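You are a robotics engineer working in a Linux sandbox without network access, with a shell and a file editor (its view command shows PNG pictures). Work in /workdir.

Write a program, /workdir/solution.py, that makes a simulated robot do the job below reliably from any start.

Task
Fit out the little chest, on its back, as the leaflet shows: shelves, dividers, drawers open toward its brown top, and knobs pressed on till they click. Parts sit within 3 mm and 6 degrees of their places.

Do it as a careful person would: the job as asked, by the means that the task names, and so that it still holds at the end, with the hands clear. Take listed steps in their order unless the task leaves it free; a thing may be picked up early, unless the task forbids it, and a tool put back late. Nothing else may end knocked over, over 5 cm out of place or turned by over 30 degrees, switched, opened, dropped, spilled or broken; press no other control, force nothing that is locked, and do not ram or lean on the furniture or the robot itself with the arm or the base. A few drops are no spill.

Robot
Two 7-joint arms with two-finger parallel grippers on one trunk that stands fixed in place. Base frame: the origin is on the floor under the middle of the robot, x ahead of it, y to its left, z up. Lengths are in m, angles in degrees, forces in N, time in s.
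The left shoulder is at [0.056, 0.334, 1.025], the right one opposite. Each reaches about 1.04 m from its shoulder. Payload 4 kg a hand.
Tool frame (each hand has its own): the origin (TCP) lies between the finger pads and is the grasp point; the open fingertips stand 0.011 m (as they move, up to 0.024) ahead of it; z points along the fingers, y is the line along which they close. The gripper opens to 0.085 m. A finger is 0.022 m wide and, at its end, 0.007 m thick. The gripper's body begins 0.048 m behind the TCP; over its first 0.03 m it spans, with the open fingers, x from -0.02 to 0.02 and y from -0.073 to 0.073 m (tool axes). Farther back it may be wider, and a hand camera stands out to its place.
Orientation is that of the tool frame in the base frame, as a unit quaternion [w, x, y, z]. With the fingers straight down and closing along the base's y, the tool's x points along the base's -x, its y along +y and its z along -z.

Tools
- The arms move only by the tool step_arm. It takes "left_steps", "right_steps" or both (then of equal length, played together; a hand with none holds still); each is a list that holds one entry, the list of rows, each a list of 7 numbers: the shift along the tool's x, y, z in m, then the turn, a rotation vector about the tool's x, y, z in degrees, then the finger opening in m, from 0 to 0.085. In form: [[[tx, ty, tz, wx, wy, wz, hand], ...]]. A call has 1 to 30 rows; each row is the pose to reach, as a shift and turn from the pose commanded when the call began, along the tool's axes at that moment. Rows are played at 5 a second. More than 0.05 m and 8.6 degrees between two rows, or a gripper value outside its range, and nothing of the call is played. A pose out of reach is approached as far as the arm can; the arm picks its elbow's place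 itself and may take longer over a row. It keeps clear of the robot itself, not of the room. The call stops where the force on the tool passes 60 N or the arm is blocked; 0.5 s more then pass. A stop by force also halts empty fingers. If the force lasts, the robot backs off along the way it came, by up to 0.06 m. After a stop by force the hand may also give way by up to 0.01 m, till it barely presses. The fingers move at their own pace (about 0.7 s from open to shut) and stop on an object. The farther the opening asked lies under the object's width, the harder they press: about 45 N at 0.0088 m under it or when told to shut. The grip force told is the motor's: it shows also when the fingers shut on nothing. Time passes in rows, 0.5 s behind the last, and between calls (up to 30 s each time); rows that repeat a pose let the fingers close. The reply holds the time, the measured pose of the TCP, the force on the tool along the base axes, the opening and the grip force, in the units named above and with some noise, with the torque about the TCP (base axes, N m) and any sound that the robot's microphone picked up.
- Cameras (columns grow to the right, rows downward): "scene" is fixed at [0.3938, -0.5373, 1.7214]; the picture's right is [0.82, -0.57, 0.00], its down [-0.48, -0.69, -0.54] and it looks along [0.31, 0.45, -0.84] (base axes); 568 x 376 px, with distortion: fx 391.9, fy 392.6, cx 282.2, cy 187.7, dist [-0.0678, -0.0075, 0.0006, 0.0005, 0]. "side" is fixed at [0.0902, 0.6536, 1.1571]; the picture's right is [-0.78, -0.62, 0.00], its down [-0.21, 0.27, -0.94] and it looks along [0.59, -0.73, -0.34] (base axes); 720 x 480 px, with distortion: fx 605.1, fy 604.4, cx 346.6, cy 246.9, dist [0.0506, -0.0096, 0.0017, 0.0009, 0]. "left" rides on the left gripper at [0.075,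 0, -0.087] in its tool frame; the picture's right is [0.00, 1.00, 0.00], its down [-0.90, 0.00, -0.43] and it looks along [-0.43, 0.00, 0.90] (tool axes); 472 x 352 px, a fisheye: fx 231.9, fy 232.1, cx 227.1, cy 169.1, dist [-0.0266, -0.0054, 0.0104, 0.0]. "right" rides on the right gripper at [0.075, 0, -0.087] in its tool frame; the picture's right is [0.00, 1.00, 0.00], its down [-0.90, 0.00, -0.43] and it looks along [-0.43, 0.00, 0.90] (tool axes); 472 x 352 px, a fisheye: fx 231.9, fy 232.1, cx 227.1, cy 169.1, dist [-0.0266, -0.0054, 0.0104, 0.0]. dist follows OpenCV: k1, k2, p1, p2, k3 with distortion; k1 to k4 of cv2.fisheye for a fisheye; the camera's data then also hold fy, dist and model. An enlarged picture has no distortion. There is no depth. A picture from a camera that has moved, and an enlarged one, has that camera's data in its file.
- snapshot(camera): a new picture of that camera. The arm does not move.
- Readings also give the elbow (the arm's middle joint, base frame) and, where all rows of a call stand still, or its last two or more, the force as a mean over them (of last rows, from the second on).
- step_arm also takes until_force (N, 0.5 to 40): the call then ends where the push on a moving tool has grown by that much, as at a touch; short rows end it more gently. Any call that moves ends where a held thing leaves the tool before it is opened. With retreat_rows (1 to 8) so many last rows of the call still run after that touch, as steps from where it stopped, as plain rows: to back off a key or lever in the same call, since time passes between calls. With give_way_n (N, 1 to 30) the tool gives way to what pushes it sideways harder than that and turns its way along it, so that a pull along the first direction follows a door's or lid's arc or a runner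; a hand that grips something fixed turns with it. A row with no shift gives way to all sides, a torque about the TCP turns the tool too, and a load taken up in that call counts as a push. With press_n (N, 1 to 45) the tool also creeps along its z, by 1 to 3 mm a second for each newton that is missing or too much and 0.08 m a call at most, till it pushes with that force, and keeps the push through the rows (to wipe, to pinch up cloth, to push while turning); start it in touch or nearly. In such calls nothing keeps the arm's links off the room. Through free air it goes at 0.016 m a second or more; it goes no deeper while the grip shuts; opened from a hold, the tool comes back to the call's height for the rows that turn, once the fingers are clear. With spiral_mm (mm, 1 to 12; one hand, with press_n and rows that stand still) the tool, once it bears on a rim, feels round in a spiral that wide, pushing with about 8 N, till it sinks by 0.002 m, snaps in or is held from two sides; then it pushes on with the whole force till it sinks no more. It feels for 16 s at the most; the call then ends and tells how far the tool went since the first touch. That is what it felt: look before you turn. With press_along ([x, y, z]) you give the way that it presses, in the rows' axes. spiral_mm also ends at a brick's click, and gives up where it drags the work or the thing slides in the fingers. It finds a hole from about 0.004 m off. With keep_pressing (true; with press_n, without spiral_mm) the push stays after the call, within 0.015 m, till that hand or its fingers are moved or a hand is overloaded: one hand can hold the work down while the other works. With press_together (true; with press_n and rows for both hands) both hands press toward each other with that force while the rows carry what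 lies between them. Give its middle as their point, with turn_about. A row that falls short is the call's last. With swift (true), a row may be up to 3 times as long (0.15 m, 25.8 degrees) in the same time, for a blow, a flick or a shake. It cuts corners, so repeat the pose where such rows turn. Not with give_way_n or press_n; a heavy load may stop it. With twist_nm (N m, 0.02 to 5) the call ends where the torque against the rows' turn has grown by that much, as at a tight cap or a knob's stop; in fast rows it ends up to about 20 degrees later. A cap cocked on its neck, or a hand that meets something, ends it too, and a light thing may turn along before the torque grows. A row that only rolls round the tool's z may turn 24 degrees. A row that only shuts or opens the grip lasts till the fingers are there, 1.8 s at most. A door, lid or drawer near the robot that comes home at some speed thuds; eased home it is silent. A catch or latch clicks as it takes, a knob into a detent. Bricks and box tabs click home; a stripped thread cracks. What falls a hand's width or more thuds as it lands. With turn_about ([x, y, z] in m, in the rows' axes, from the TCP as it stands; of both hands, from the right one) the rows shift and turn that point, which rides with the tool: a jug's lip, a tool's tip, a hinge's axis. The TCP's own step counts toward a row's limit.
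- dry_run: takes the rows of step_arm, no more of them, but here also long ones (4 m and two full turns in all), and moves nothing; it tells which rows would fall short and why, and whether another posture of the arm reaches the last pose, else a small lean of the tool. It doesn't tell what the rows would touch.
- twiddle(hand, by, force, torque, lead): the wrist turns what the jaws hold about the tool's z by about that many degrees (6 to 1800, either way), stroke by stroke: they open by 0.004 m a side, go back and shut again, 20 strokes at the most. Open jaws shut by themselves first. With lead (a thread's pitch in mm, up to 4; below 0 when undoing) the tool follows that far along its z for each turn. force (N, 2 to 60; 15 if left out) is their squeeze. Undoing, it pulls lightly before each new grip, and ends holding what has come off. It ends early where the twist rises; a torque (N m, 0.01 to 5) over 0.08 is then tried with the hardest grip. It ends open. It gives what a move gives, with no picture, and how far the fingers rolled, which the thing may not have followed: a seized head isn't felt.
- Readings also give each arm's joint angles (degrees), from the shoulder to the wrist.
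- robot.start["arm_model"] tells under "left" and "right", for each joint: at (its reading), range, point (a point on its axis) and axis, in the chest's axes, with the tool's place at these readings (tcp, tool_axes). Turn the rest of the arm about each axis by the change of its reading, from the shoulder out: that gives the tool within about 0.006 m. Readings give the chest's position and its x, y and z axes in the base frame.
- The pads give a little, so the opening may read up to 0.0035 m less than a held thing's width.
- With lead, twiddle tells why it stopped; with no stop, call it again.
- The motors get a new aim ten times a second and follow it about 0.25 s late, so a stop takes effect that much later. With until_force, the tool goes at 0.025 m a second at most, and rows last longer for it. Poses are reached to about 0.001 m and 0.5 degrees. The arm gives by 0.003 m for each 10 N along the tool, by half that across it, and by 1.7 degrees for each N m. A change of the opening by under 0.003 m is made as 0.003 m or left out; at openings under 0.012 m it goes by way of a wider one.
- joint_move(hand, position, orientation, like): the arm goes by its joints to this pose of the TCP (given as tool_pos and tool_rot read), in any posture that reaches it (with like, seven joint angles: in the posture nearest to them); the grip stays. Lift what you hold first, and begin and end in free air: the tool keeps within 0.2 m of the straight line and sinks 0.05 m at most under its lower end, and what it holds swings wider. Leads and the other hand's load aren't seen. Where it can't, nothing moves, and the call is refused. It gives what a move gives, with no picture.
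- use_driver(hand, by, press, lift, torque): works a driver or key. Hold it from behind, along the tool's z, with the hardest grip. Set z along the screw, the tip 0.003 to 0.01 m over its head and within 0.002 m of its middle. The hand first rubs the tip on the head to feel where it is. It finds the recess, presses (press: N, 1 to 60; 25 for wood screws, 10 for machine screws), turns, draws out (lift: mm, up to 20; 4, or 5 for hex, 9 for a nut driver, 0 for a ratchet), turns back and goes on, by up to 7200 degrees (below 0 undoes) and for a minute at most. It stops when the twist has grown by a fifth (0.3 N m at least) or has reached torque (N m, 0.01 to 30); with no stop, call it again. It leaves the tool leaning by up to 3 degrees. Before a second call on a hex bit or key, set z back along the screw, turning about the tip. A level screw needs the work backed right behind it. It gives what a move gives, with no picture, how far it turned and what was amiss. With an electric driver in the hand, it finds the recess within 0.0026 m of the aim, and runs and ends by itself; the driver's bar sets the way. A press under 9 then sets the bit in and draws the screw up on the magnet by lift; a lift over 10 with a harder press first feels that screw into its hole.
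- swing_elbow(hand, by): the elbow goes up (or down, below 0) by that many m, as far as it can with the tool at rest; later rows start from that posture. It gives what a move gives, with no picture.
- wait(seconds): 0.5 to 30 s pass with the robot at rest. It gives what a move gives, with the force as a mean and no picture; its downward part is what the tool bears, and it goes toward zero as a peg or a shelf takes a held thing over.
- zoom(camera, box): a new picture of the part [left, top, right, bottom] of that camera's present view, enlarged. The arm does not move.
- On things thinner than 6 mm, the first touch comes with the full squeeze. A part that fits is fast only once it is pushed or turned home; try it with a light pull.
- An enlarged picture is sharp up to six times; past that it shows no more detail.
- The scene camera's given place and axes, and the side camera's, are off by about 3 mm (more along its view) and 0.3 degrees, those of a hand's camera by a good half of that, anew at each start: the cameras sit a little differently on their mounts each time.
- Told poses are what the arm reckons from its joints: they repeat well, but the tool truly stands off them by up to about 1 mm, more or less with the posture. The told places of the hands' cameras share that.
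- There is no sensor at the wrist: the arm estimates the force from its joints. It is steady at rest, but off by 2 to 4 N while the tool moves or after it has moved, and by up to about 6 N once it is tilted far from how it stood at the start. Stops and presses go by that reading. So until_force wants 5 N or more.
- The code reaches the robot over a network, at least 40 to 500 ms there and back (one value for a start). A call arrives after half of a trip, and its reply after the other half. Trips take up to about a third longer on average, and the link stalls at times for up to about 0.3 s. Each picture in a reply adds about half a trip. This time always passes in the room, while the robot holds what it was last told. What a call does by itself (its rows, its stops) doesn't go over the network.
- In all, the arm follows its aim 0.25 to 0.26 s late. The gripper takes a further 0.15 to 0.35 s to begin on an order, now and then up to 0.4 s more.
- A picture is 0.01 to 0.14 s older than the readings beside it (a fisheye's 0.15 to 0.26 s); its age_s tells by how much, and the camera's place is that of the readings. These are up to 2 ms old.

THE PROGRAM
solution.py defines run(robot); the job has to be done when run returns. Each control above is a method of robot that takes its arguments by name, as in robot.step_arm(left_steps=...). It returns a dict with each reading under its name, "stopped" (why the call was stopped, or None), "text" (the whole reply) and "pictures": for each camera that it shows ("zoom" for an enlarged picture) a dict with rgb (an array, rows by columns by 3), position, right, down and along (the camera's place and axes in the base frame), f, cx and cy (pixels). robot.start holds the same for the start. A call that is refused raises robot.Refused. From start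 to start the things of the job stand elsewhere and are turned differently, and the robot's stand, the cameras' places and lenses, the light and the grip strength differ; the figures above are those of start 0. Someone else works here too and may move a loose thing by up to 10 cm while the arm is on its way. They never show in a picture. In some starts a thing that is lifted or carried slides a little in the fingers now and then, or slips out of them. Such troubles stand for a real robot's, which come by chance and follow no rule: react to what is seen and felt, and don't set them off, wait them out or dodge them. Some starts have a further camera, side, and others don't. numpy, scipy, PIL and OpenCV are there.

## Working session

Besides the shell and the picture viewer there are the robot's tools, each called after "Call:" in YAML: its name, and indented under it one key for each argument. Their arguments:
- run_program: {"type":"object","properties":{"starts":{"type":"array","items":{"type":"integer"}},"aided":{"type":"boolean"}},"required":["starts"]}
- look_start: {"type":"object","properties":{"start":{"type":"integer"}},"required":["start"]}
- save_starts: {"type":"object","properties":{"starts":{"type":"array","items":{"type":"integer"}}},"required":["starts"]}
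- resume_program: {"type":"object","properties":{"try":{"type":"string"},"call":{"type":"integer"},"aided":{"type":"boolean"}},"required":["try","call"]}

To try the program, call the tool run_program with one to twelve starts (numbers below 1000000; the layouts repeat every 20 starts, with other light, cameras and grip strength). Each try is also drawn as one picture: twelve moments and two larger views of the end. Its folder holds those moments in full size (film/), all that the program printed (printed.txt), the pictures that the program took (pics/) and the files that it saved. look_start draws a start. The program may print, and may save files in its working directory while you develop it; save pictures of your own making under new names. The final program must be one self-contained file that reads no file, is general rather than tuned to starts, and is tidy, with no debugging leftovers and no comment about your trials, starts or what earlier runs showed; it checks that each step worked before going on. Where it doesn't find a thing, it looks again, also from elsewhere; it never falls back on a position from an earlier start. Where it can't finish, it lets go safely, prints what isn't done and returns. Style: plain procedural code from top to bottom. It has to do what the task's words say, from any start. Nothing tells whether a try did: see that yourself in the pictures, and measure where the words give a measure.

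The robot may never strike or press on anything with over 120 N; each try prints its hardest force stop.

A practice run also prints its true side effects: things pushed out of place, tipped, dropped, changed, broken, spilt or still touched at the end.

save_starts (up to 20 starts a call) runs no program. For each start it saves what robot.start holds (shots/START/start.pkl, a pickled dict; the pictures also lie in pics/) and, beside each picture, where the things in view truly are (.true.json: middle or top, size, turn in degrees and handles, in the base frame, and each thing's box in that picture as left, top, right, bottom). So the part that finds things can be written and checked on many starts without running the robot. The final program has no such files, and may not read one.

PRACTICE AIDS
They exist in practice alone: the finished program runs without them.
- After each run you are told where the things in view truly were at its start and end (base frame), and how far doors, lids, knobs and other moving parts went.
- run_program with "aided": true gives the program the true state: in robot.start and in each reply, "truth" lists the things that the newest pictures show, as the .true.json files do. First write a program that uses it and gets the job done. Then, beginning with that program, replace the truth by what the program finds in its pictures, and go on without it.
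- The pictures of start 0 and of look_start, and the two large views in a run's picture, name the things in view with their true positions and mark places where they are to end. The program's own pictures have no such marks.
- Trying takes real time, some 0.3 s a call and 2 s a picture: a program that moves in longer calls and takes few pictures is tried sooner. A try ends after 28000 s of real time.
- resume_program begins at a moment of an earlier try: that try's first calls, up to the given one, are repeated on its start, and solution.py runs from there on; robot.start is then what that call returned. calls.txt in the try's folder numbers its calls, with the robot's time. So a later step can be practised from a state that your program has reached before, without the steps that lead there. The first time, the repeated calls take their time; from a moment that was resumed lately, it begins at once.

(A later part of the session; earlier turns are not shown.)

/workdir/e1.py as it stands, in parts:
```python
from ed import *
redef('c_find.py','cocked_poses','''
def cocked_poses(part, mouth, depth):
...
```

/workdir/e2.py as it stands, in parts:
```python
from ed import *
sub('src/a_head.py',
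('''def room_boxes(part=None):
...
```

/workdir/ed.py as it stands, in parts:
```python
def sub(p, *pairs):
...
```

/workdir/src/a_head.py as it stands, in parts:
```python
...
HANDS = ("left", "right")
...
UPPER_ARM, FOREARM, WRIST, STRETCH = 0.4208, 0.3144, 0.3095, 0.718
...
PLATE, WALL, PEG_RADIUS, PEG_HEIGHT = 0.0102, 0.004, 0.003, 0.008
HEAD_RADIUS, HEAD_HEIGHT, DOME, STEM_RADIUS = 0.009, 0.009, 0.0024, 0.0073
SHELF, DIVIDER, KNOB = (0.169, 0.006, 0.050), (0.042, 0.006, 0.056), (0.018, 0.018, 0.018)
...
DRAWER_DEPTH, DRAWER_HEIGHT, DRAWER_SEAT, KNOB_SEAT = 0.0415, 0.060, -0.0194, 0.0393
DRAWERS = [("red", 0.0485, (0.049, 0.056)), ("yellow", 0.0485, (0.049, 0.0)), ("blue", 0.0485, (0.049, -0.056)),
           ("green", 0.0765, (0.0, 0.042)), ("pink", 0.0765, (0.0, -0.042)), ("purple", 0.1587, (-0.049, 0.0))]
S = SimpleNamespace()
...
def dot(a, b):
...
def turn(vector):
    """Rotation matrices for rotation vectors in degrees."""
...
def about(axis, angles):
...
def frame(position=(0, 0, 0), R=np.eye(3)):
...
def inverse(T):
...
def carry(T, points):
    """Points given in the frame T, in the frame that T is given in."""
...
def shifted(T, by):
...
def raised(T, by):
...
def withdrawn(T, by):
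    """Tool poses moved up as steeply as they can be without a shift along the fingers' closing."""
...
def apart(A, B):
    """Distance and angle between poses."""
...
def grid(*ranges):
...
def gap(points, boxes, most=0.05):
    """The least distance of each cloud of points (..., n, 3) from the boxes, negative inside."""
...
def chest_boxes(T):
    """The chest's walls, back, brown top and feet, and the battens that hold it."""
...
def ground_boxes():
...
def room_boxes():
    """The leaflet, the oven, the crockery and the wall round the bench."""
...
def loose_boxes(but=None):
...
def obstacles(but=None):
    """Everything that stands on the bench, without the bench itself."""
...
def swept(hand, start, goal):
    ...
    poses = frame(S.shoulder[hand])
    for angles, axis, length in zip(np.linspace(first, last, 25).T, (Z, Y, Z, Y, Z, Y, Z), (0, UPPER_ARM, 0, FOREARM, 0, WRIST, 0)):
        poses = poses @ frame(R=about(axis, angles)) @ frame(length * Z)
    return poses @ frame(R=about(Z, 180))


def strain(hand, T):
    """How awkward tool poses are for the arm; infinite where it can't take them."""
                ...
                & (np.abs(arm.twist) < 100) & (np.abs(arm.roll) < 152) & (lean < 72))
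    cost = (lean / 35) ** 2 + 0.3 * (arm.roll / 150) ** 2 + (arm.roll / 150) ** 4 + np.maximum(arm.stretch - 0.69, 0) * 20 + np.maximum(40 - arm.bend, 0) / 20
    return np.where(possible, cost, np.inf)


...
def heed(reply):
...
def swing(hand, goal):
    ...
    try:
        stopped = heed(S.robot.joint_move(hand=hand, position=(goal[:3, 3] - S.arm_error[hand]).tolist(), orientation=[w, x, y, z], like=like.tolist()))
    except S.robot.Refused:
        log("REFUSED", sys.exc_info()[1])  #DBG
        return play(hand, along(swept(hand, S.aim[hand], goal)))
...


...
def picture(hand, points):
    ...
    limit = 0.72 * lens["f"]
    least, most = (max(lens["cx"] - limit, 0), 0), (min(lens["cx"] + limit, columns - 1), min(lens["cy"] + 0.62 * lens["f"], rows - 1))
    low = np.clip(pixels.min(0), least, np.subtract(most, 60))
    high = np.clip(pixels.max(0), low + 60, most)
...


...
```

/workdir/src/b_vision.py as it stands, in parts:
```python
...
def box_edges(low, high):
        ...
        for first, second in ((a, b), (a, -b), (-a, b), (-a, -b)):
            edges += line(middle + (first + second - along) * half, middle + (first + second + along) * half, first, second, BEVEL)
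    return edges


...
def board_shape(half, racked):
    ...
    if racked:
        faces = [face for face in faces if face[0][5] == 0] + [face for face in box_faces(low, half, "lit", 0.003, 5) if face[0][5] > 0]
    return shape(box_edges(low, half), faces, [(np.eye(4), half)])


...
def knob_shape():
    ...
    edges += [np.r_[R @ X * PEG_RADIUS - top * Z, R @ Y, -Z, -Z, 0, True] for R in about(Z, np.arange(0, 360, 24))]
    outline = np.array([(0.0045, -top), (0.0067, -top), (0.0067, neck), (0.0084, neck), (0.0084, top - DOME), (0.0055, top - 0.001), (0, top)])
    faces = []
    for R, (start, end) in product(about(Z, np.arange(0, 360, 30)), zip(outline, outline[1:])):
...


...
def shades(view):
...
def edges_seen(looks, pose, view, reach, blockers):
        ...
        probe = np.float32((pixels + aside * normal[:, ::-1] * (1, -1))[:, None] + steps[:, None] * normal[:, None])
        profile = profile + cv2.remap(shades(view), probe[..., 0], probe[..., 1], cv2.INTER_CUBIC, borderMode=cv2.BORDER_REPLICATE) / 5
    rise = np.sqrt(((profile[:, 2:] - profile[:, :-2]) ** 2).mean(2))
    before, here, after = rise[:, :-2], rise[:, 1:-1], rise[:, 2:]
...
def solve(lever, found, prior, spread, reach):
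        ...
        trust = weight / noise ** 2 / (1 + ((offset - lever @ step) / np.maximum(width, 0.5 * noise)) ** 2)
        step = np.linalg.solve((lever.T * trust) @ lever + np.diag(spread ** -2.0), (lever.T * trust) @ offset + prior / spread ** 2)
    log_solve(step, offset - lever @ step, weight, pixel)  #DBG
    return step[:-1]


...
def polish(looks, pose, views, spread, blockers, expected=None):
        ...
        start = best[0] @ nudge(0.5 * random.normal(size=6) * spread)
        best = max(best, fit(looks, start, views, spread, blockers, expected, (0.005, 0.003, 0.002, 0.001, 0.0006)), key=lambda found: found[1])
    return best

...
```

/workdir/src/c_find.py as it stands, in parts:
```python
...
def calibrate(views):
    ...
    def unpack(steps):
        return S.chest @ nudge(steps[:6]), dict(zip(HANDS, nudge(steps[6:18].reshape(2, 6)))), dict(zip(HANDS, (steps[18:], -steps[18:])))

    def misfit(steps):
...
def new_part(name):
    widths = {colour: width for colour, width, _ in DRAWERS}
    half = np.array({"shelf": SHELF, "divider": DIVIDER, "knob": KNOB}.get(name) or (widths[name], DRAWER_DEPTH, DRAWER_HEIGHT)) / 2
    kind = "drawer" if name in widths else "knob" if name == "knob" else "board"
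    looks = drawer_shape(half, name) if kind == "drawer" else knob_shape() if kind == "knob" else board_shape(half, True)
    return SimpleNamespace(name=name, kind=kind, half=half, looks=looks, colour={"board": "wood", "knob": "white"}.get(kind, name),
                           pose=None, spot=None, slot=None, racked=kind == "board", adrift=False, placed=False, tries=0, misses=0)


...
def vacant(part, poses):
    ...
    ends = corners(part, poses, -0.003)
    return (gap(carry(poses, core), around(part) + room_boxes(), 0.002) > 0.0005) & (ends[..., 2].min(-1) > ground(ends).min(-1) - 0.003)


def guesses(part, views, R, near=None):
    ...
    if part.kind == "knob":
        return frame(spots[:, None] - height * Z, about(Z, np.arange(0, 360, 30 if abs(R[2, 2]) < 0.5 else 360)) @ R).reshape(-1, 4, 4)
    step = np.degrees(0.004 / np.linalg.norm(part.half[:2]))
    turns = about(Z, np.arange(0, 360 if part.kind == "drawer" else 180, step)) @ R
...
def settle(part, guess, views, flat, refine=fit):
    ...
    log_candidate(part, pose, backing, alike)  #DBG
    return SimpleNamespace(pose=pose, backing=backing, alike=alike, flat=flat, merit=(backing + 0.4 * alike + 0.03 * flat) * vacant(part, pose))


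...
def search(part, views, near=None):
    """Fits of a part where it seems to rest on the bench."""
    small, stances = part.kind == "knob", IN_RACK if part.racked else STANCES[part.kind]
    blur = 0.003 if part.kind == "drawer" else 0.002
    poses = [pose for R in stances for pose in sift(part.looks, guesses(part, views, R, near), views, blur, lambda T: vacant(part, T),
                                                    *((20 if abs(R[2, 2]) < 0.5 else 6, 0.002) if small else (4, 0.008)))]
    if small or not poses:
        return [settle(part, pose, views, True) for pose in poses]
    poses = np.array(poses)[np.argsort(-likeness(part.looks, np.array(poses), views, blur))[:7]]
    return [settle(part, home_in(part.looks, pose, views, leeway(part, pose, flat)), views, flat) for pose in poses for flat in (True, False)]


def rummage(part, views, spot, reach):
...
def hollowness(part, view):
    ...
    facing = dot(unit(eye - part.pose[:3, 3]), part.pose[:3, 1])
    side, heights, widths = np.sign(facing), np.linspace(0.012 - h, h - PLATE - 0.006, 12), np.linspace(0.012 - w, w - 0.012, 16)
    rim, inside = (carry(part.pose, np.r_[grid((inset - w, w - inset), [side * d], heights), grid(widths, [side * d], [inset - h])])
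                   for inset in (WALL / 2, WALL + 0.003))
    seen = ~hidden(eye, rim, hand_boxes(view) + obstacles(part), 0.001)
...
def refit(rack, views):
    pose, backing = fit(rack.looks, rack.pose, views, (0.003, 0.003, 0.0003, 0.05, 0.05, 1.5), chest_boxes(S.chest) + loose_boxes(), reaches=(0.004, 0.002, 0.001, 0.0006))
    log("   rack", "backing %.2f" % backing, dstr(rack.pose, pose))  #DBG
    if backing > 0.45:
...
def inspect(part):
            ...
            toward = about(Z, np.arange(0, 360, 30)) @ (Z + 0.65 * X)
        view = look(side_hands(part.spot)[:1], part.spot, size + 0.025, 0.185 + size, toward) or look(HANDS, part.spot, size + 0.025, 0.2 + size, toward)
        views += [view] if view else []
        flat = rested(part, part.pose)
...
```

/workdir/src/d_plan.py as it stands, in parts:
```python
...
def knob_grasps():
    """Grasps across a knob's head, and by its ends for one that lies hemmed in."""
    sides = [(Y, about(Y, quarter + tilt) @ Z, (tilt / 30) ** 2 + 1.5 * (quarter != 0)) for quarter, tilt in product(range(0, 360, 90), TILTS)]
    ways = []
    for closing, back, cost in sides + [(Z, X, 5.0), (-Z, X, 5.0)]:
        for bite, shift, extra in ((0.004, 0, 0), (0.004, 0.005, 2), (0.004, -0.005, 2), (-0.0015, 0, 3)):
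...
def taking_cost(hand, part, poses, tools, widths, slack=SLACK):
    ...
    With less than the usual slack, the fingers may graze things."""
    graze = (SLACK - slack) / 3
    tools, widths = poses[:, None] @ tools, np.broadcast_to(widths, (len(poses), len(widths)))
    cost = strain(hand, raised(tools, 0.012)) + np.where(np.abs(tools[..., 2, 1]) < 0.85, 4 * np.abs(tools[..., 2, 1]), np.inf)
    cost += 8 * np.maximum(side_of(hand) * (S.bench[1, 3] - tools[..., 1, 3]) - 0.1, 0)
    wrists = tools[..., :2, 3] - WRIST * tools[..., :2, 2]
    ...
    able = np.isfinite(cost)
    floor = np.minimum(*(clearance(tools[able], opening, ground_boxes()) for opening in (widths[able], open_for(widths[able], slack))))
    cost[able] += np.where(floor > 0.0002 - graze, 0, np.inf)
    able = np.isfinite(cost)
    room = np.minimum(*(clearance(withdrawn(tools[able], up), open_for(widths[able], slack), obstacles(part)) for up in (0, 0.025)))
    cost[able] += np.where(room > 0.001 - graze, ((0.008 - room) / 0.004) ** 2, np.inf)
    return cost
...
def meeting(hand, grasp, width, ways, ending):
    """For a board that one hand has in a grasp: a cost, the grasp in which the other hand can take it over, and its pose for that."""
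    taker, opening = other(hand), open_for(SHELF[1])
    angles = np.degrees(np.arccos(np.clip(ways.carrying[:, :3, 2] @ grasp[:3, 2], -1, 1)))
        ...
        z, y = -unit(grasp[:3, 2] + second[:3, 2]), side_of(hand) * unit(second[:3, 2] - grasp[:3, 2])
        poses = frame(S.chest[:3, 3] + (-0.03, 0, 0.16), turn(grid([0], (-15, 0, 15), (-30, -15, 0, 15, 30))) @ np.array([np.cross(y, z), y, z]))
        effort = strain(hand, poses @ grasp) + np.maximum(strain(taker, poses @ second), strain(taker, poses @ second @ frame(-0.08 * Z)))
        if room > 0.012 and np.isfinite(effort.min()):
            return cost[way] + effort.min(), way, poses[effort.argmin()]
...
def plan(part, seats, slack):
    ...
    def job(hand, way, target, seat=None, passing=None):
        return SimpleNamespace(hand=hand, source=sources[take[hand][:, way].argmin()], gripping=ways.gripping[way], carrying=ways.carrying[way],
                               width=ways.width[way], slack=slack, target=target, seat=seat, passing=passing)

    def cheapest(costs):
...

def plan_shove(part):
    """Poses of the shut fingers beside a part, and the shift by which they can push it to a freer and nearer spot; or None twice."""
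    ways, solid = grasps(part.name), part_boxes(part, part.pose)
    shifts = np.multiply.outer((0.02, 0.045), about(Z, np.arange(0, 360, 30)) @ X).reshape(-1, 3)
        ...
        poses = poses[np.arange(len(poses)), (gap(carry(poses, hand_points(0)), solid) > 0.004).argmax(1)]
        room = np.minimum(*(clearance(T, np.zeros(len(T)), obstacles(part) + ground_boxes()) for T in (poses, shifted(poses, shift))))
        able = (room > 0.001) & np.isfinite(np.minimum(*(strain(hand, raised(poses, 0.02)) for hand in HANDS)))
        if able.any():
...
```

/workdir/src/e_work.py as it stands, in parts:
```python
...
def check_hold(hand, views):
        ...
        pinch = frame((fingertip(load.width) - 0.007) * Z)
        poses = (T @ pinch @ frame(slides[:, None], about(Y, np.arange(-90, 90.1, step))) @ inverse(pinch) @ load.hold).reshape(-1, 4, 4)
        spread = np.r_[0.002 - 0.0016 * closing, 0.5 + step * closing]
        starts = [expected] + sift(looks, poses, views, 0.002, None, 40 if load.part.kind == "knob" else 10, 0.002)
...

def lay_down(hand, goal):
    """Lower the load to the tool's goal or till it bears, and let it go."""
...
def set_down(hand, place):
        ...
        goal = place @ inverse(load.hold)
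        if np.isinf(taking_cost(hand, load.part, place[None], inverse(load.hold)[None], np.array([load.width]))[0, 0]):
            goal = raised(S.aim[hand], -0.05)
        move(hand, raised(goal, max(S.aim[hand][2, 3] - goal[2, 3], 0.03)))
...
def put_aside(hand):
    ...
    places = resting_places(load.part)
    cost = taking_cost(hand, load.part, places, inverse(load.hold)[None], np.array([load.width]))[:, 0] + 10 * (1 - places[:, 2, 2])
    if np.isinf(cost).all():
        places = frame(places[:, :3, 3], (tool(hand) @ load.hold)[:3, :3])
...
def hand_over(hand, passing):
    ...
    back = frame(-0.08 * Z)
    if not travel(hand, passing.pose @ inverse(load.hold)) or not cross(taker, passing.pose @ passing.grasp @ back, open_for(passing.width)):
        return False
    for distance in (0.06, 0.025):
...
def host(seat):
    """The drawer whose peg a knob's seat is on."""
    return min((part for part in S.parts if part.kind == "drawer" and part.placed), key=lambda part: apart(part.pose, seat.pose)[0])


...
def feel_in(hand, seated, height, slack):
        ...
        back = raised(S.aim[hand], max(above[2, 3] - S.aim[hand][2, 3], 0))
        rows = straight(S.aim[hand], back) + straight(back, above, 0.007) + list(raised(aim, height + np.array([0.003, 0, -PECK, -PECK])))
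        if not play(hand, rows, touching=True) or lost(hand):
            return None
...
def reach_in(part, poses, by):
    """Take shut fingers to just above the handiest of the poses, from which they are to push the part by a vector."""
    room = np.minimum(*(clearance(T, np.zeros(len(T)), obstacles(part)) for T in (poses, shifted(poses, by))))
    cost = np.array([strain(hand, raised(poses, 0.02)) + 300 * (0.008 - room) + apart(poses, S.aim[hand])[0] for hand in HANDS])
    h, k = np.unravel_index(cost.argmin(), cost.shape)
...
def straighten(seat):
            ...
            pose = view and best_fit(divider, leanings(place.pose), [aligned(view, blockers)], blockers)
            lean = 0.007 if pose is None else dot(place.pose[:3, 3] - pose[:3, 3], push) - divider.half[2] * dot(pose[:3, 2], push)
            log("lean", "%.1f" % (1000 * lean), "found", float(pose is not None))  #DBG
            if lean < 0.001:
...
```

```bash
cd /workdir && python3 - <<'E'
from ed import *
sub('a_head.py',
('''    for angles, axis, length in zip(np.linspace(first, last, 25).T, (Z, Y, Z, Y, Z, Y, Z), (0, UPPER_ARM, 0, FOREARM, 0, WRIST, 0)):
''','''    axes, lengths = (Z, Y, Z, Y, Z, Y, Z), (0, UPPER_ARM, 0, FOREARM, 0, WRIST, 0)
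    for angles, axis, length in zip(np.linspace(first, last, 25).T, axes, lengths):
'''),
('''    cost = (lean / 35) ** 2 + 0.3 * (arm.roll / 150) ** 2 + (arm.roll / 150) ** 4 + np.maximum(arm.stretch - 0.69, 0) * 20 + np.maximum(40 - arm.bend, 0) / 20
''','''    cost = (lean / 35) ** 2 + 0.3 * (arm.roll / 150) ** 2 + (arm.roll / 150) ** 4
    cost += np.maximum(arm.stretch - 0.69, 0) * 20 + np.maximum(40 - arm.bend, 0) / 20
'''),
('''        stopped = heed(S.robot.joint_move(hand=hand, position=(goal[:3, 3] - S.arm_error[hand]).tolist(), orientation=[w, x, y, z], like=like.tolist()))
''','''        stopped = heed(S.robot.joint_move(hand=hand, position=(goal[:3, 3] - S.arm_error[hand]).tolist(),
                                          orientation=[w, x, y, z], like=like.tolist()))
'''),
('''    least, most = (max(lens["cx"] - limit, 0), 0), (min(lens["cx"] + limit, columns - 1), min(lens["cy"] + 0.62 * lens["f"], rows - 1))
''','''    least = max(lens["cx"] - limit, 0), 0
    most = min(lens["cx"] + limit, columns - 1), min(lens["cy"] + 0.62 * lens["f"], rows - 1)
'''))
sub('b_vision.py',
('''            edges += line(middle + (first + second - along) * half, middle + (first + second + along) * half, first, second, BEVEL)
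''','''            centre = middle + (first + second) * half
            edges += line(centre - along * half, centre + along * half, first, second, BEVEL)
'''),
('''        faces = [face for face in faces if face[0][5] == 0] + [face for face in box_faces(low, half, "lit", 0.003, 5) if face[0][5] > 0]
''','''        faces = [face for face in faces if face[0][5] == 0]
        faces += [face for face in box_faces(low, half, "lit", 0.003, 5) if face[0][5] > 0]
'''),
('''(0.0084, neck), (0.0084, top - DOME), (0.0055''','''(0.0084, neck),
                        (0.0084, top - DOME), (0.0055'''),
('''        profile = profile + cv2.remap(shades(view), probe[..., 0], probe[..., 1], cv2.INTER_CUBIC, borderMode=cv2.BORDER_REPLICATE) / 5
''','''        profile += cv2.remap(shades(view), probe[..., 0], probe[..., 1], cv2.INTER_CUBIC, borderMode=cv2.BORDER_REPLICATE) / 5
'''),
('''        step = np.linalg.solve((lever.T * trust) @ lever + np.diag(spread ** -2.0), (lever.T * trust) @ offset + prior / spread ** 2)
''','''        weighed = lever.T * trust
        step = np.linalg.solve(weighed @ lever + np.diag(spread ** -2.0), weighed @ offset + prior / spread ** 2)
'''),
('''        best = max(best, fit(looks, start, views, spread, blockers, expected, (0.005, 0.003, 0.002, 0.001, 0.0006)), key=lambda found: found[1])
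''','''        found = fit(looks, start, views, spread, blockers, expected, (0.005, 0.003, 0.002, 0.001, 0.0006))
        best = found if found[1] > best[1] else best
'''))
sub('c_find.py',
('''        return S.chest @ nudge(steps[:6]), dict(zip(HANDS, nudge(steps[6:18].reshape(2, 6)))), dict(zip(HANDS, (steps[18:], -steps[18:])))
''','''        mounts, arms = nudge(steps[6:18].reshape(2, 6)), (steps[18:], -steps[18:])
        return S.chest @ nudge(steps[:6]), dict(zip(HANDS, mounts)), dict(zip(HANDS, arms))
'''),
('''    widths = {colour: width for colour, width, _ in DRAWERS}
    half = np.array({"shelf": SHELF, "divider": DIVIDER, "knob": KNOB}.get(name) or (widths[name], DRAWER_DEPTH, DRAWER_HEIGHT)) / 2
    kind = "drawer" if name in widths else "knob" if name == "knob" else "board"
''','''    drawers = {colour: (width, DRAWER_DEPTH, DRAWER_HEIGHT) for colour, width, _ in DRAWERS}
    half = np.array(dict(drawers, shelf=SHELF, divider=DIVIDER, knob=KNOB)[name]) / 2
    kind = "drawer" if name in drawers else "knob" if name == "knob" else "board"
'''),
('''    return SimpleNamespace(name=name, kind=kind, half=half, looks=looks, colour={"board": "wood", "knob": "white"}.get(kind, name),
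                           pose=None, spot=None, slot=None, racked=kind == "board", adrift=False, placed=False, tries=0, misses=0)
''','''    colour = {"board": "wood", "knob": "white"}.get(kind, name)
    return SimpleNamespace(name=name, kind=kind, half=half, looks=looks, colour=colour, pose=None, spot=None, slot=None,
                           racked=kind == "board", adrift=False, placed=False, tries=0, misses=0)
'''),
('''    return (gap(carry(poses, core), around(part) + room_boxes(), 0.002) > 0.0005) & (ends[..., 2].min(-1) > ground(ends).min(-1) - 0.003)
''','''    clear = gap(carry(poses, core), around(part) + room_boxes(), 0.002) > 0.0005
    return clear & (ends[..., 2].min(-1) > ground(ends).min(-1) - 0.003)
'''),
('''        return frame(spots[:, None] - height * Z, about(Z, np.arange(0, 360, 30 if abs(R[2, 2]) < 0.5 else 360)) @ R).reshape(-1, 4, 4)
''','''        turns = about(Z, np.arange(0, 360, 30 if abs(R[2, 2]) < 0.5 else 360)) @ R
        return frame(spots[:, None] - height * Z, turns).reshape(-1, 4, 4)
'''),
('''    return SimpleNamespace(pose=pose, backing=backing, alike=alike, flat=flat, merit=(backing + 0.4 * alike + 0.03 * flat) * vacant(part, pose))
''','''    merit = (backing + 0.4 * alike + 0.03 * flat) * vacant(part, pose)
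    return SimpleNamespace(pose=pose, backing=backing, alike=alike, flat=flat, merit=merit)
'''),
('''    small, stances = part.kind == "knob", IN_RACK if part.racked else STANCES[part.kind]
    blur = 0.003 if part.kind == "drawer" else 0.002
    poses = [pose for R in stances for pose in sift(part.looks, guesses(part, views, R, near), views, blur, lambda T: vacant(part, T),
                                                    *((20 if abs(R[2, 2]) < 0.5 else 6, 0.002) if small else (4, 0.008)))]
''','''    small, blur, poses = part.kind == "knob", 0.003 if part.kind == "drawer" else 0.002, []
    for R in IN_RACK if part.racked else STANCES[part.kind]:
        count, distance = (20 if abs(R[2, 2]) < 0.5 else 6, 0.002) if small else (4, 0.008)
        poses += sift(part.looks, guesses(part, views, R, near), views, blur, lambda T: vacant(part, T), count, distance)
'''),
('''    return [settle(part, home_in(part.looks, pose, views, leeway(part, pose, flat)), views, flat) for pose in poses for flat in (True, False)]
''','''    return [settle(part, home_in(part.looks, pose, views, leeway(part, pose, flat)), views, flat)
            for pose in poses for flat in (True, False)]
'''),
('''    side, heights, widths = np.sign(facing), np.linspace(0.012 - h, h - PLATE - 0.006, 12), np.linspace(0.012 - w, w - 0.012, 16)
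    rim, inside = (carry(part.pose, np.r_[grid((inset - w, w - inset), [side * d], heights), grid(widths, [side * d], [inset - h])])
''','''    side = np.sign(facing)
    face, heights, widths = [side * d], np.linspace(0.012 - h, h - PLATE - 0.006, 12), np.linspace(0.012 - w, w - 0.012, 16)
    rim, inside = (carry(part.pose, np.r_[grid((inset - w, w - inset), face, heights), grid(widths, face, [inset - h])])
'''),
('''    pose, backing = fit(rack.looks, rack.pose, views, (0.003, 0.003, 0.0003, 0.05, 0.05, 1.5), chest_boxes(S.chest) + loose_boxes(), reaches=(0.004, 0.002, 0.001, 0.0006))
''','''    """Correct a rack's pose by the pictures."""
    spread, blockers = (0.003, 0.003, 0.0003, 0.05, 0.05, 1.5), chest_boxes(S.chest) + loose_boxes()
    pose, backing = fit(rack.looks, rack.pose, views, spread, blockers, reaches=(0.004, 0.002, 0.001, 0.0006))
'''),
('''        view = look(side_hands(part.spot)[:1], part.spot, size + 0.025, 0.185 + size, toward) or look(HANDS, part.spot, size + 0.025, 0.2 + size, toward)
''','''        view = (look(side_hands(part.spot)[:1], part.spot, size + 0.025, 0.185 + size, toward)
                or look(HANDS, part.spot, size + 0.025, 0.2 + size, toward))
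'''))
sub('d_plan.py',
('''    sides = [(Y, about(Y, quarter + tilt) @ Z, (tilt / 30) ** 2 + 1.5 * (quarter != 0)) for quarter, tilt in product(range(0, 360, 90), TILTS)]
''','''    sides = [(Y, about(Y, quarter + tilt) @ Z, (tilt / 30) ** 2 + 1.5 * (quarter != 0))
             for quarter, tilt in product(range(0, 360, 90), TILTS)]
'''),
('''    floor = np.minimum(*(clearance(tools[able], opening, ground_boxes()) for opening in (widths[able], open_for(widths[able], slack))))
''','''    floor = np.minimum(*(clearance(tools[able], opening[able], ground_boxes()) for opening in (widths, openings)))
'''),
('''    room = np.minimum(*(clearance(withdrawn(tools[able], up), open_for(widths[able], slack), obstacles(part)) for up in (0, 0.025)))
''','''    room = np.minimum(*(clearance(withdrawn(tools[able], up), openings[able], obstacles(part)) for up in (0, 0.025)))
'''),
('''    graze = (SLACK - slack) / 3
    tools, widths = poses[:, None] @ tools, np.broadcast_to(widths, (len(poses), len(widths)))
''','''    tools, widths = poses[:, None] @ tools, np.broadcast_to(widths, (len(poses), len(widths)))
    graze, openings = (SLACK - slack) / 3, open_for(widths, slack)
'''),
('''    """For a board that one hand has in a grasp: a cost, the grasp in which the other hand can take it over, and its pose for that."""
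''','''    """For a board held in a grasp: a cost, the grasp in which the other hand can take it over, and its pose for that."""
'''),
('''        poses = frame(S.chest[:3, 3] + (-0.03, 0, 0.16), turn(grid([0], (-15, 0, 15), (-30, -15, 0, 15, 30))) @ np.array([np.cross(y, z), y, z]))
        effort = strain(hand, poses @ grasp) + np.maximum(strain(taker, poses @ second), strain(taker, poses @ second @ frame(-0.08 * Z)))
''','''        turns = turn(grid([0], (-15, 0, 15), (-30, -15, 0, 15, 30))) @ np.array([np.cross(y, z), y, z])
        poses = frame(S.chest[:3, 3] + (-0.03, 0, 0.16), turns)
        effort = strain(hand, poses @ grasp) + np.maximum(*(strain(taker, poses @ second @ frame(z * Z)) for z in (0, -0.08)))
'''),
('''        return SimpleNamespace(hand=hand, source=sources[take[hand][:, way].argmin()], gripping=ways.gripping[way], carrying=ways.carrying[way],
                               width=ways.width[way], slack=slack, target=target, seat=seat, passing=passing)
''','''        return SimpleNamespace(hand=hand, source=sources[take[hand][:, way].argmin()], target=target, seat=seat, passing=passing,
                               gripping=ways.gripping[way], carrying=ways.carrying[way], width=ways.width[way], slack=slack)
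'''),
('''    """Poses of the shut fingers beside a part, and the shift by which they can push it to a freer and nearer spot; or None twice."""
''','''    """Poses of the shut fingers beside a part, and a shift that pushes it to a freer and nearer spot; or None twice."""
'''),
('''        room = np.minimum(*(clearance(T, np.zeros(len(T)), obstacles(part) + ground_boxes()) for T in (poses, shifted(poses, shift))))
''','''        room = pushing_room(poses, shift, obstacles(part) + ground_boxes())
'''),
('''def plan_shove(part):''','''def pushing_room(poses, shift, boxes):
    """How far the shut hand stays from the boxes, before and after a shift from each pose."""
    return np.minimum(*(clearance(T, np.zeros(len(T)), boxes) for T in (poses, shifted(poses, shift))))


def plan_shove(part):'''),
("poses @ second @ frame(z * Z)) for z in (0, -0.08)","poses @ second @ frame(-d * Z)) for d in (0, 0.08)"))
sub('e_work.py',
('''    room = np.minimum(*(clearance(T, np.zeros(len(T)), obstacles(part)) for T in (poses, shifted(poses, by))))
''','''    room = pushing_room(poses, by, obstacles(part))
'''),
('''        poses = (T @ pinch @ frame(slides[:, None], about(Y, np.arange(-90, 90.1, step))) @ inverse(pinch) @ load.hold).reshape(-1, 4, 4)
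''','''        slips = frame(slides[:, None], about(Y, np.arange(-90, 90.1, step))).reshape(-1, 4, 4)
        poses = T @ pinch @ slips @ inverse(pinch) @ load.hold
'''),
('''    cost = taking_cost(hand, load.part, places, inverse(load.hold)[None], np.array([load.width]))[:, 0] + 10 * (1 - places[:, 2, 2])
''','''    cost = setting_cost(hand, places) + 10 * (1 - places[:, 2, 2])
'''),
('''        if np.isinf(taking_cost(hand, load.part, place[None], inverse(load.hold)[None], np.array([load.width]))[0, 0]):
''','''        if np.isinf(setting_cost(hand, place[None])[0]):
'''),
('''def lay_down(hand, goal):''','''def setting_cost(hand, places):
    """The cost of setting the load down at each of the places, as it now sits in the fingers."""
    load = S.load[hand]
    return taking_cost(hand, load.part, places, inverse(load.hold)[None], np.array([load.width]))[:, 0]


def lay_down(hand, goal):'''),
('''    if not travel(hand, passing.pose @ inverse(load.hold)) or not cross(taker, passing.pose @ passing.grasp @ back, open_for(passing.width)):
''','''    if not (travel(hand, passing.pose @ inverse(load.hold))
            and cross(taker, passing.pose @ passing.grasp @ back, open_for(passing.width))):
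'''),
('''    return min((part for part in S.parts if part.kind == "drawer" and part.placed), key=lambda part: apart(part.pose, seat.pose)[0])
''','''    drawers = [part for part in S.parts if part.kind == "drawer" and part.placed]
    return min(drawers, key=lambda part: apart(part.pose, seat.pose)[0])
'''),
('''        rows = straight(S.aim[hand], back) + straight(back, above, 0.007) + list(raised(aim, height + np.array([0.003, 0, -PECK, -PECK])))
''','''        tap = raised(aim, height + np.array([0.003, 0, -PECK, -PECK]))
        rows = straight(S.aim[hand], back) + straight(back, above, 0.007) + list(tap)
'''),
('''            lean = 0.007 if pose is None else dot(place.pose[:3, 3] - pose[:3, 3], push) - divider.half[2] * dot(pose[:3, 2], push)
''','''            lean = 0.007 if pose is None else dot(place.pose[:3, 3] - pose[:3, 3] - divider.half[2] * pose[:3, 2], push)
'''))
E
./build.sh final; awk 'length>130' solution.py | wc -l; ./build.sh; rm -rf src_v13; cp -r src src_v13; cat plantest.py | head -30
```

```text
2131 solution.py
0
2222 solution.py
from dev import *
m=lib(); S=m.S; X,Y,Z=np.eye(3)
V,d=load_run(m,'006_start16')
for s in map(int,sys.argv[1:]):
    st=pickle.load(open(f'shots/{s}/start.pkl','rb')); T=truth(s)
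    S.shoulder={h:np.array(st['chest position'])+st['arm_model'][h]['point'][1] for h in m.HANDS}
    S.chest=S.bench=m.frame(cen(s)+[0,0,.8305]); S.parts=[]; S.racks=[]
    for t in T:
        name=t['name'].split()[0] if 'little' in t['name'] else t['name'].split()[1]
        p=m.new_part(name); R=m.about(Z,t['yaw']+(90 if name=='divider' else 0))
        if t['tilt']>60: R=R@m.about(X,90)
        p.pose=m.squared(p,m.frame(np.array(t['centre'])-R[:,2]*.004*(p.kind=='drawer'),R)); S.parts.append(p)
        if p.kind=='board': S.racks.append(m.box((-p.half[0]-.009,-.017,0),(p.half[0]+.009,.017,m.RACK),p.pose@m.frame(-p.half[2]*Z)))
    seats=m.leaflet()
    out=[]; t0=time.time(); used=set()
    for name in [x.name for x in seats]:
        c=[p for p in S.parts if p.name==name and not p.placed]
        if not c: continue
        free=[x for x in seats if x.name==name and x.part is None]
        part=min(c,key=lambda p:p.pose[1,3]+p.pose[0,3])
        txt=name[:3]+':'
        for k in range(4):
            pl=m.plan(part,free)
            if pl is None: txt+='NONE!!'; break
            g=pl.source@pl.gripping; e=pl.target@pl.carrying
            txt+='%s%.0f/t%.0f,%.0f'%(pl.hand[0],pl.cost,np.degrees(np.arccos(min(1,-g[2,2]))),np.degrees(np.arccos(min(1,-e[2,2]))))
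            if pl.seat: break
            part.pose=m.squared(part,pl.target); txt+='>>'
        seat=pl.seat if pl and pl.seat else free[0]
        part.pose=seat.pose; seat.part=part; part.placed=True
```

```bash
cd /workdir && cat hunttest.py | head -30; timeout 400 python3 hunttest.py 013_start64 2>&1 | tail -8 | cut -c1-200
```

```text
from dev import *
import os,re
m=lib()
def hunts(run):
    L=open(f'runs/{run}/log.txt').read().split('\n'); last=None
    for l in L:
        x=re.search(r'\. view (\d+)',l)
        if x: last=int(x.group(1))
        x=re.search(r'\] hunt ([\d.]+) (\[.*?\]) \w+ (?:v\d+ )?(\w+)',l)
        if x: yield last-2,float(x.group(1)),np.array(eval(x.group(2))),x.group(3)
def case(run,V,first,reach,spot,name,verbose=False):
    S=m.S; m.LOG[:]=[sys.stdout if verbose else open(os.devnull,'w')]
    at_view(m,V[first]); 
    C=[p for p in S.parts if p.name==name and not p.placed]
    part=min(C,key=lambda p: 0 if p.pose is None else np.linalg.norm(p.pose[:3,3]-spot)); m.set_racked(part,False); part.pose=None
    views=[m.aligned(v,m.loose_boxes()) for v in V[first:first+3]]
    m.CAND.clear(); t=time.process_time()
    pose=m.pick_out(part,views,spot,reach+np.linalg.norm(part.half))
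    best=sorted(m.CAND,key=lambda c:-c[2])
    other=[c for c in best if pose is None or m.apart(c[1],pose)[0]>.008]
    own=[c for c in best if pose is not None and np.allclose(c[1],pose)]
    print(run[-5:],first,name,reach,m.pstr(pose),own and '%.2f/%.2f'%own[0][2:],'next',other and '%.2f/%.2f'%other[0][2:],'n_near',len(best)-len(other),'%.0fs'%(time.process_time()-t),flush=True)
    show_pose=pose if pose is not None else best[0][1] if best else None
    ims=[]
    for v in views:
        im=draw(m,v,[(part.looks,show_pose)] if show_pose is not None else [],1.3,m.around(part)); cv2.putText(im,f'{run[-3:]} {v.n} {name} {"" if pose is not None else "NONE"}',(5,20),0,.6,(0,0,255),2); ims.append(im)
        v.maps={}; v.known_edges*=0; v.known_faces=v.known_faces*0
    return ims
if __name__=='__main__':
    ims=[]
art64 87 divider 0.2 [678.6 191.4 800. ] [ -0.3  65.7 179.6] 0.77/0.38 next 0.59/0.24 n_near 20 17s
art64 91 divider 0.1 None [] next 0.82/0.03 n_near 0 13s
art64 98 divider 0.13 None [] next 0.75/0.09 n_near 0 16s
art64 109 divider 0.13 None [] next 0.54/0.27 n_near 0 16s
art64 117 divider 0.1 None [] next 0.82/0.30 n_near 0 13s
art64 120 divider 0.2 [678.7 191.6 799.6] [ -0.   65.7 179.9] 0.78/0.30 next 0.44/0.18 n_near 21 16s
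art64 124 divider 0.1 None [] next 0.53/-0.11 n_near 0 14s
art64 131 divider 0.13 None [] next 0.59/0.08 n_near 0 16s
```

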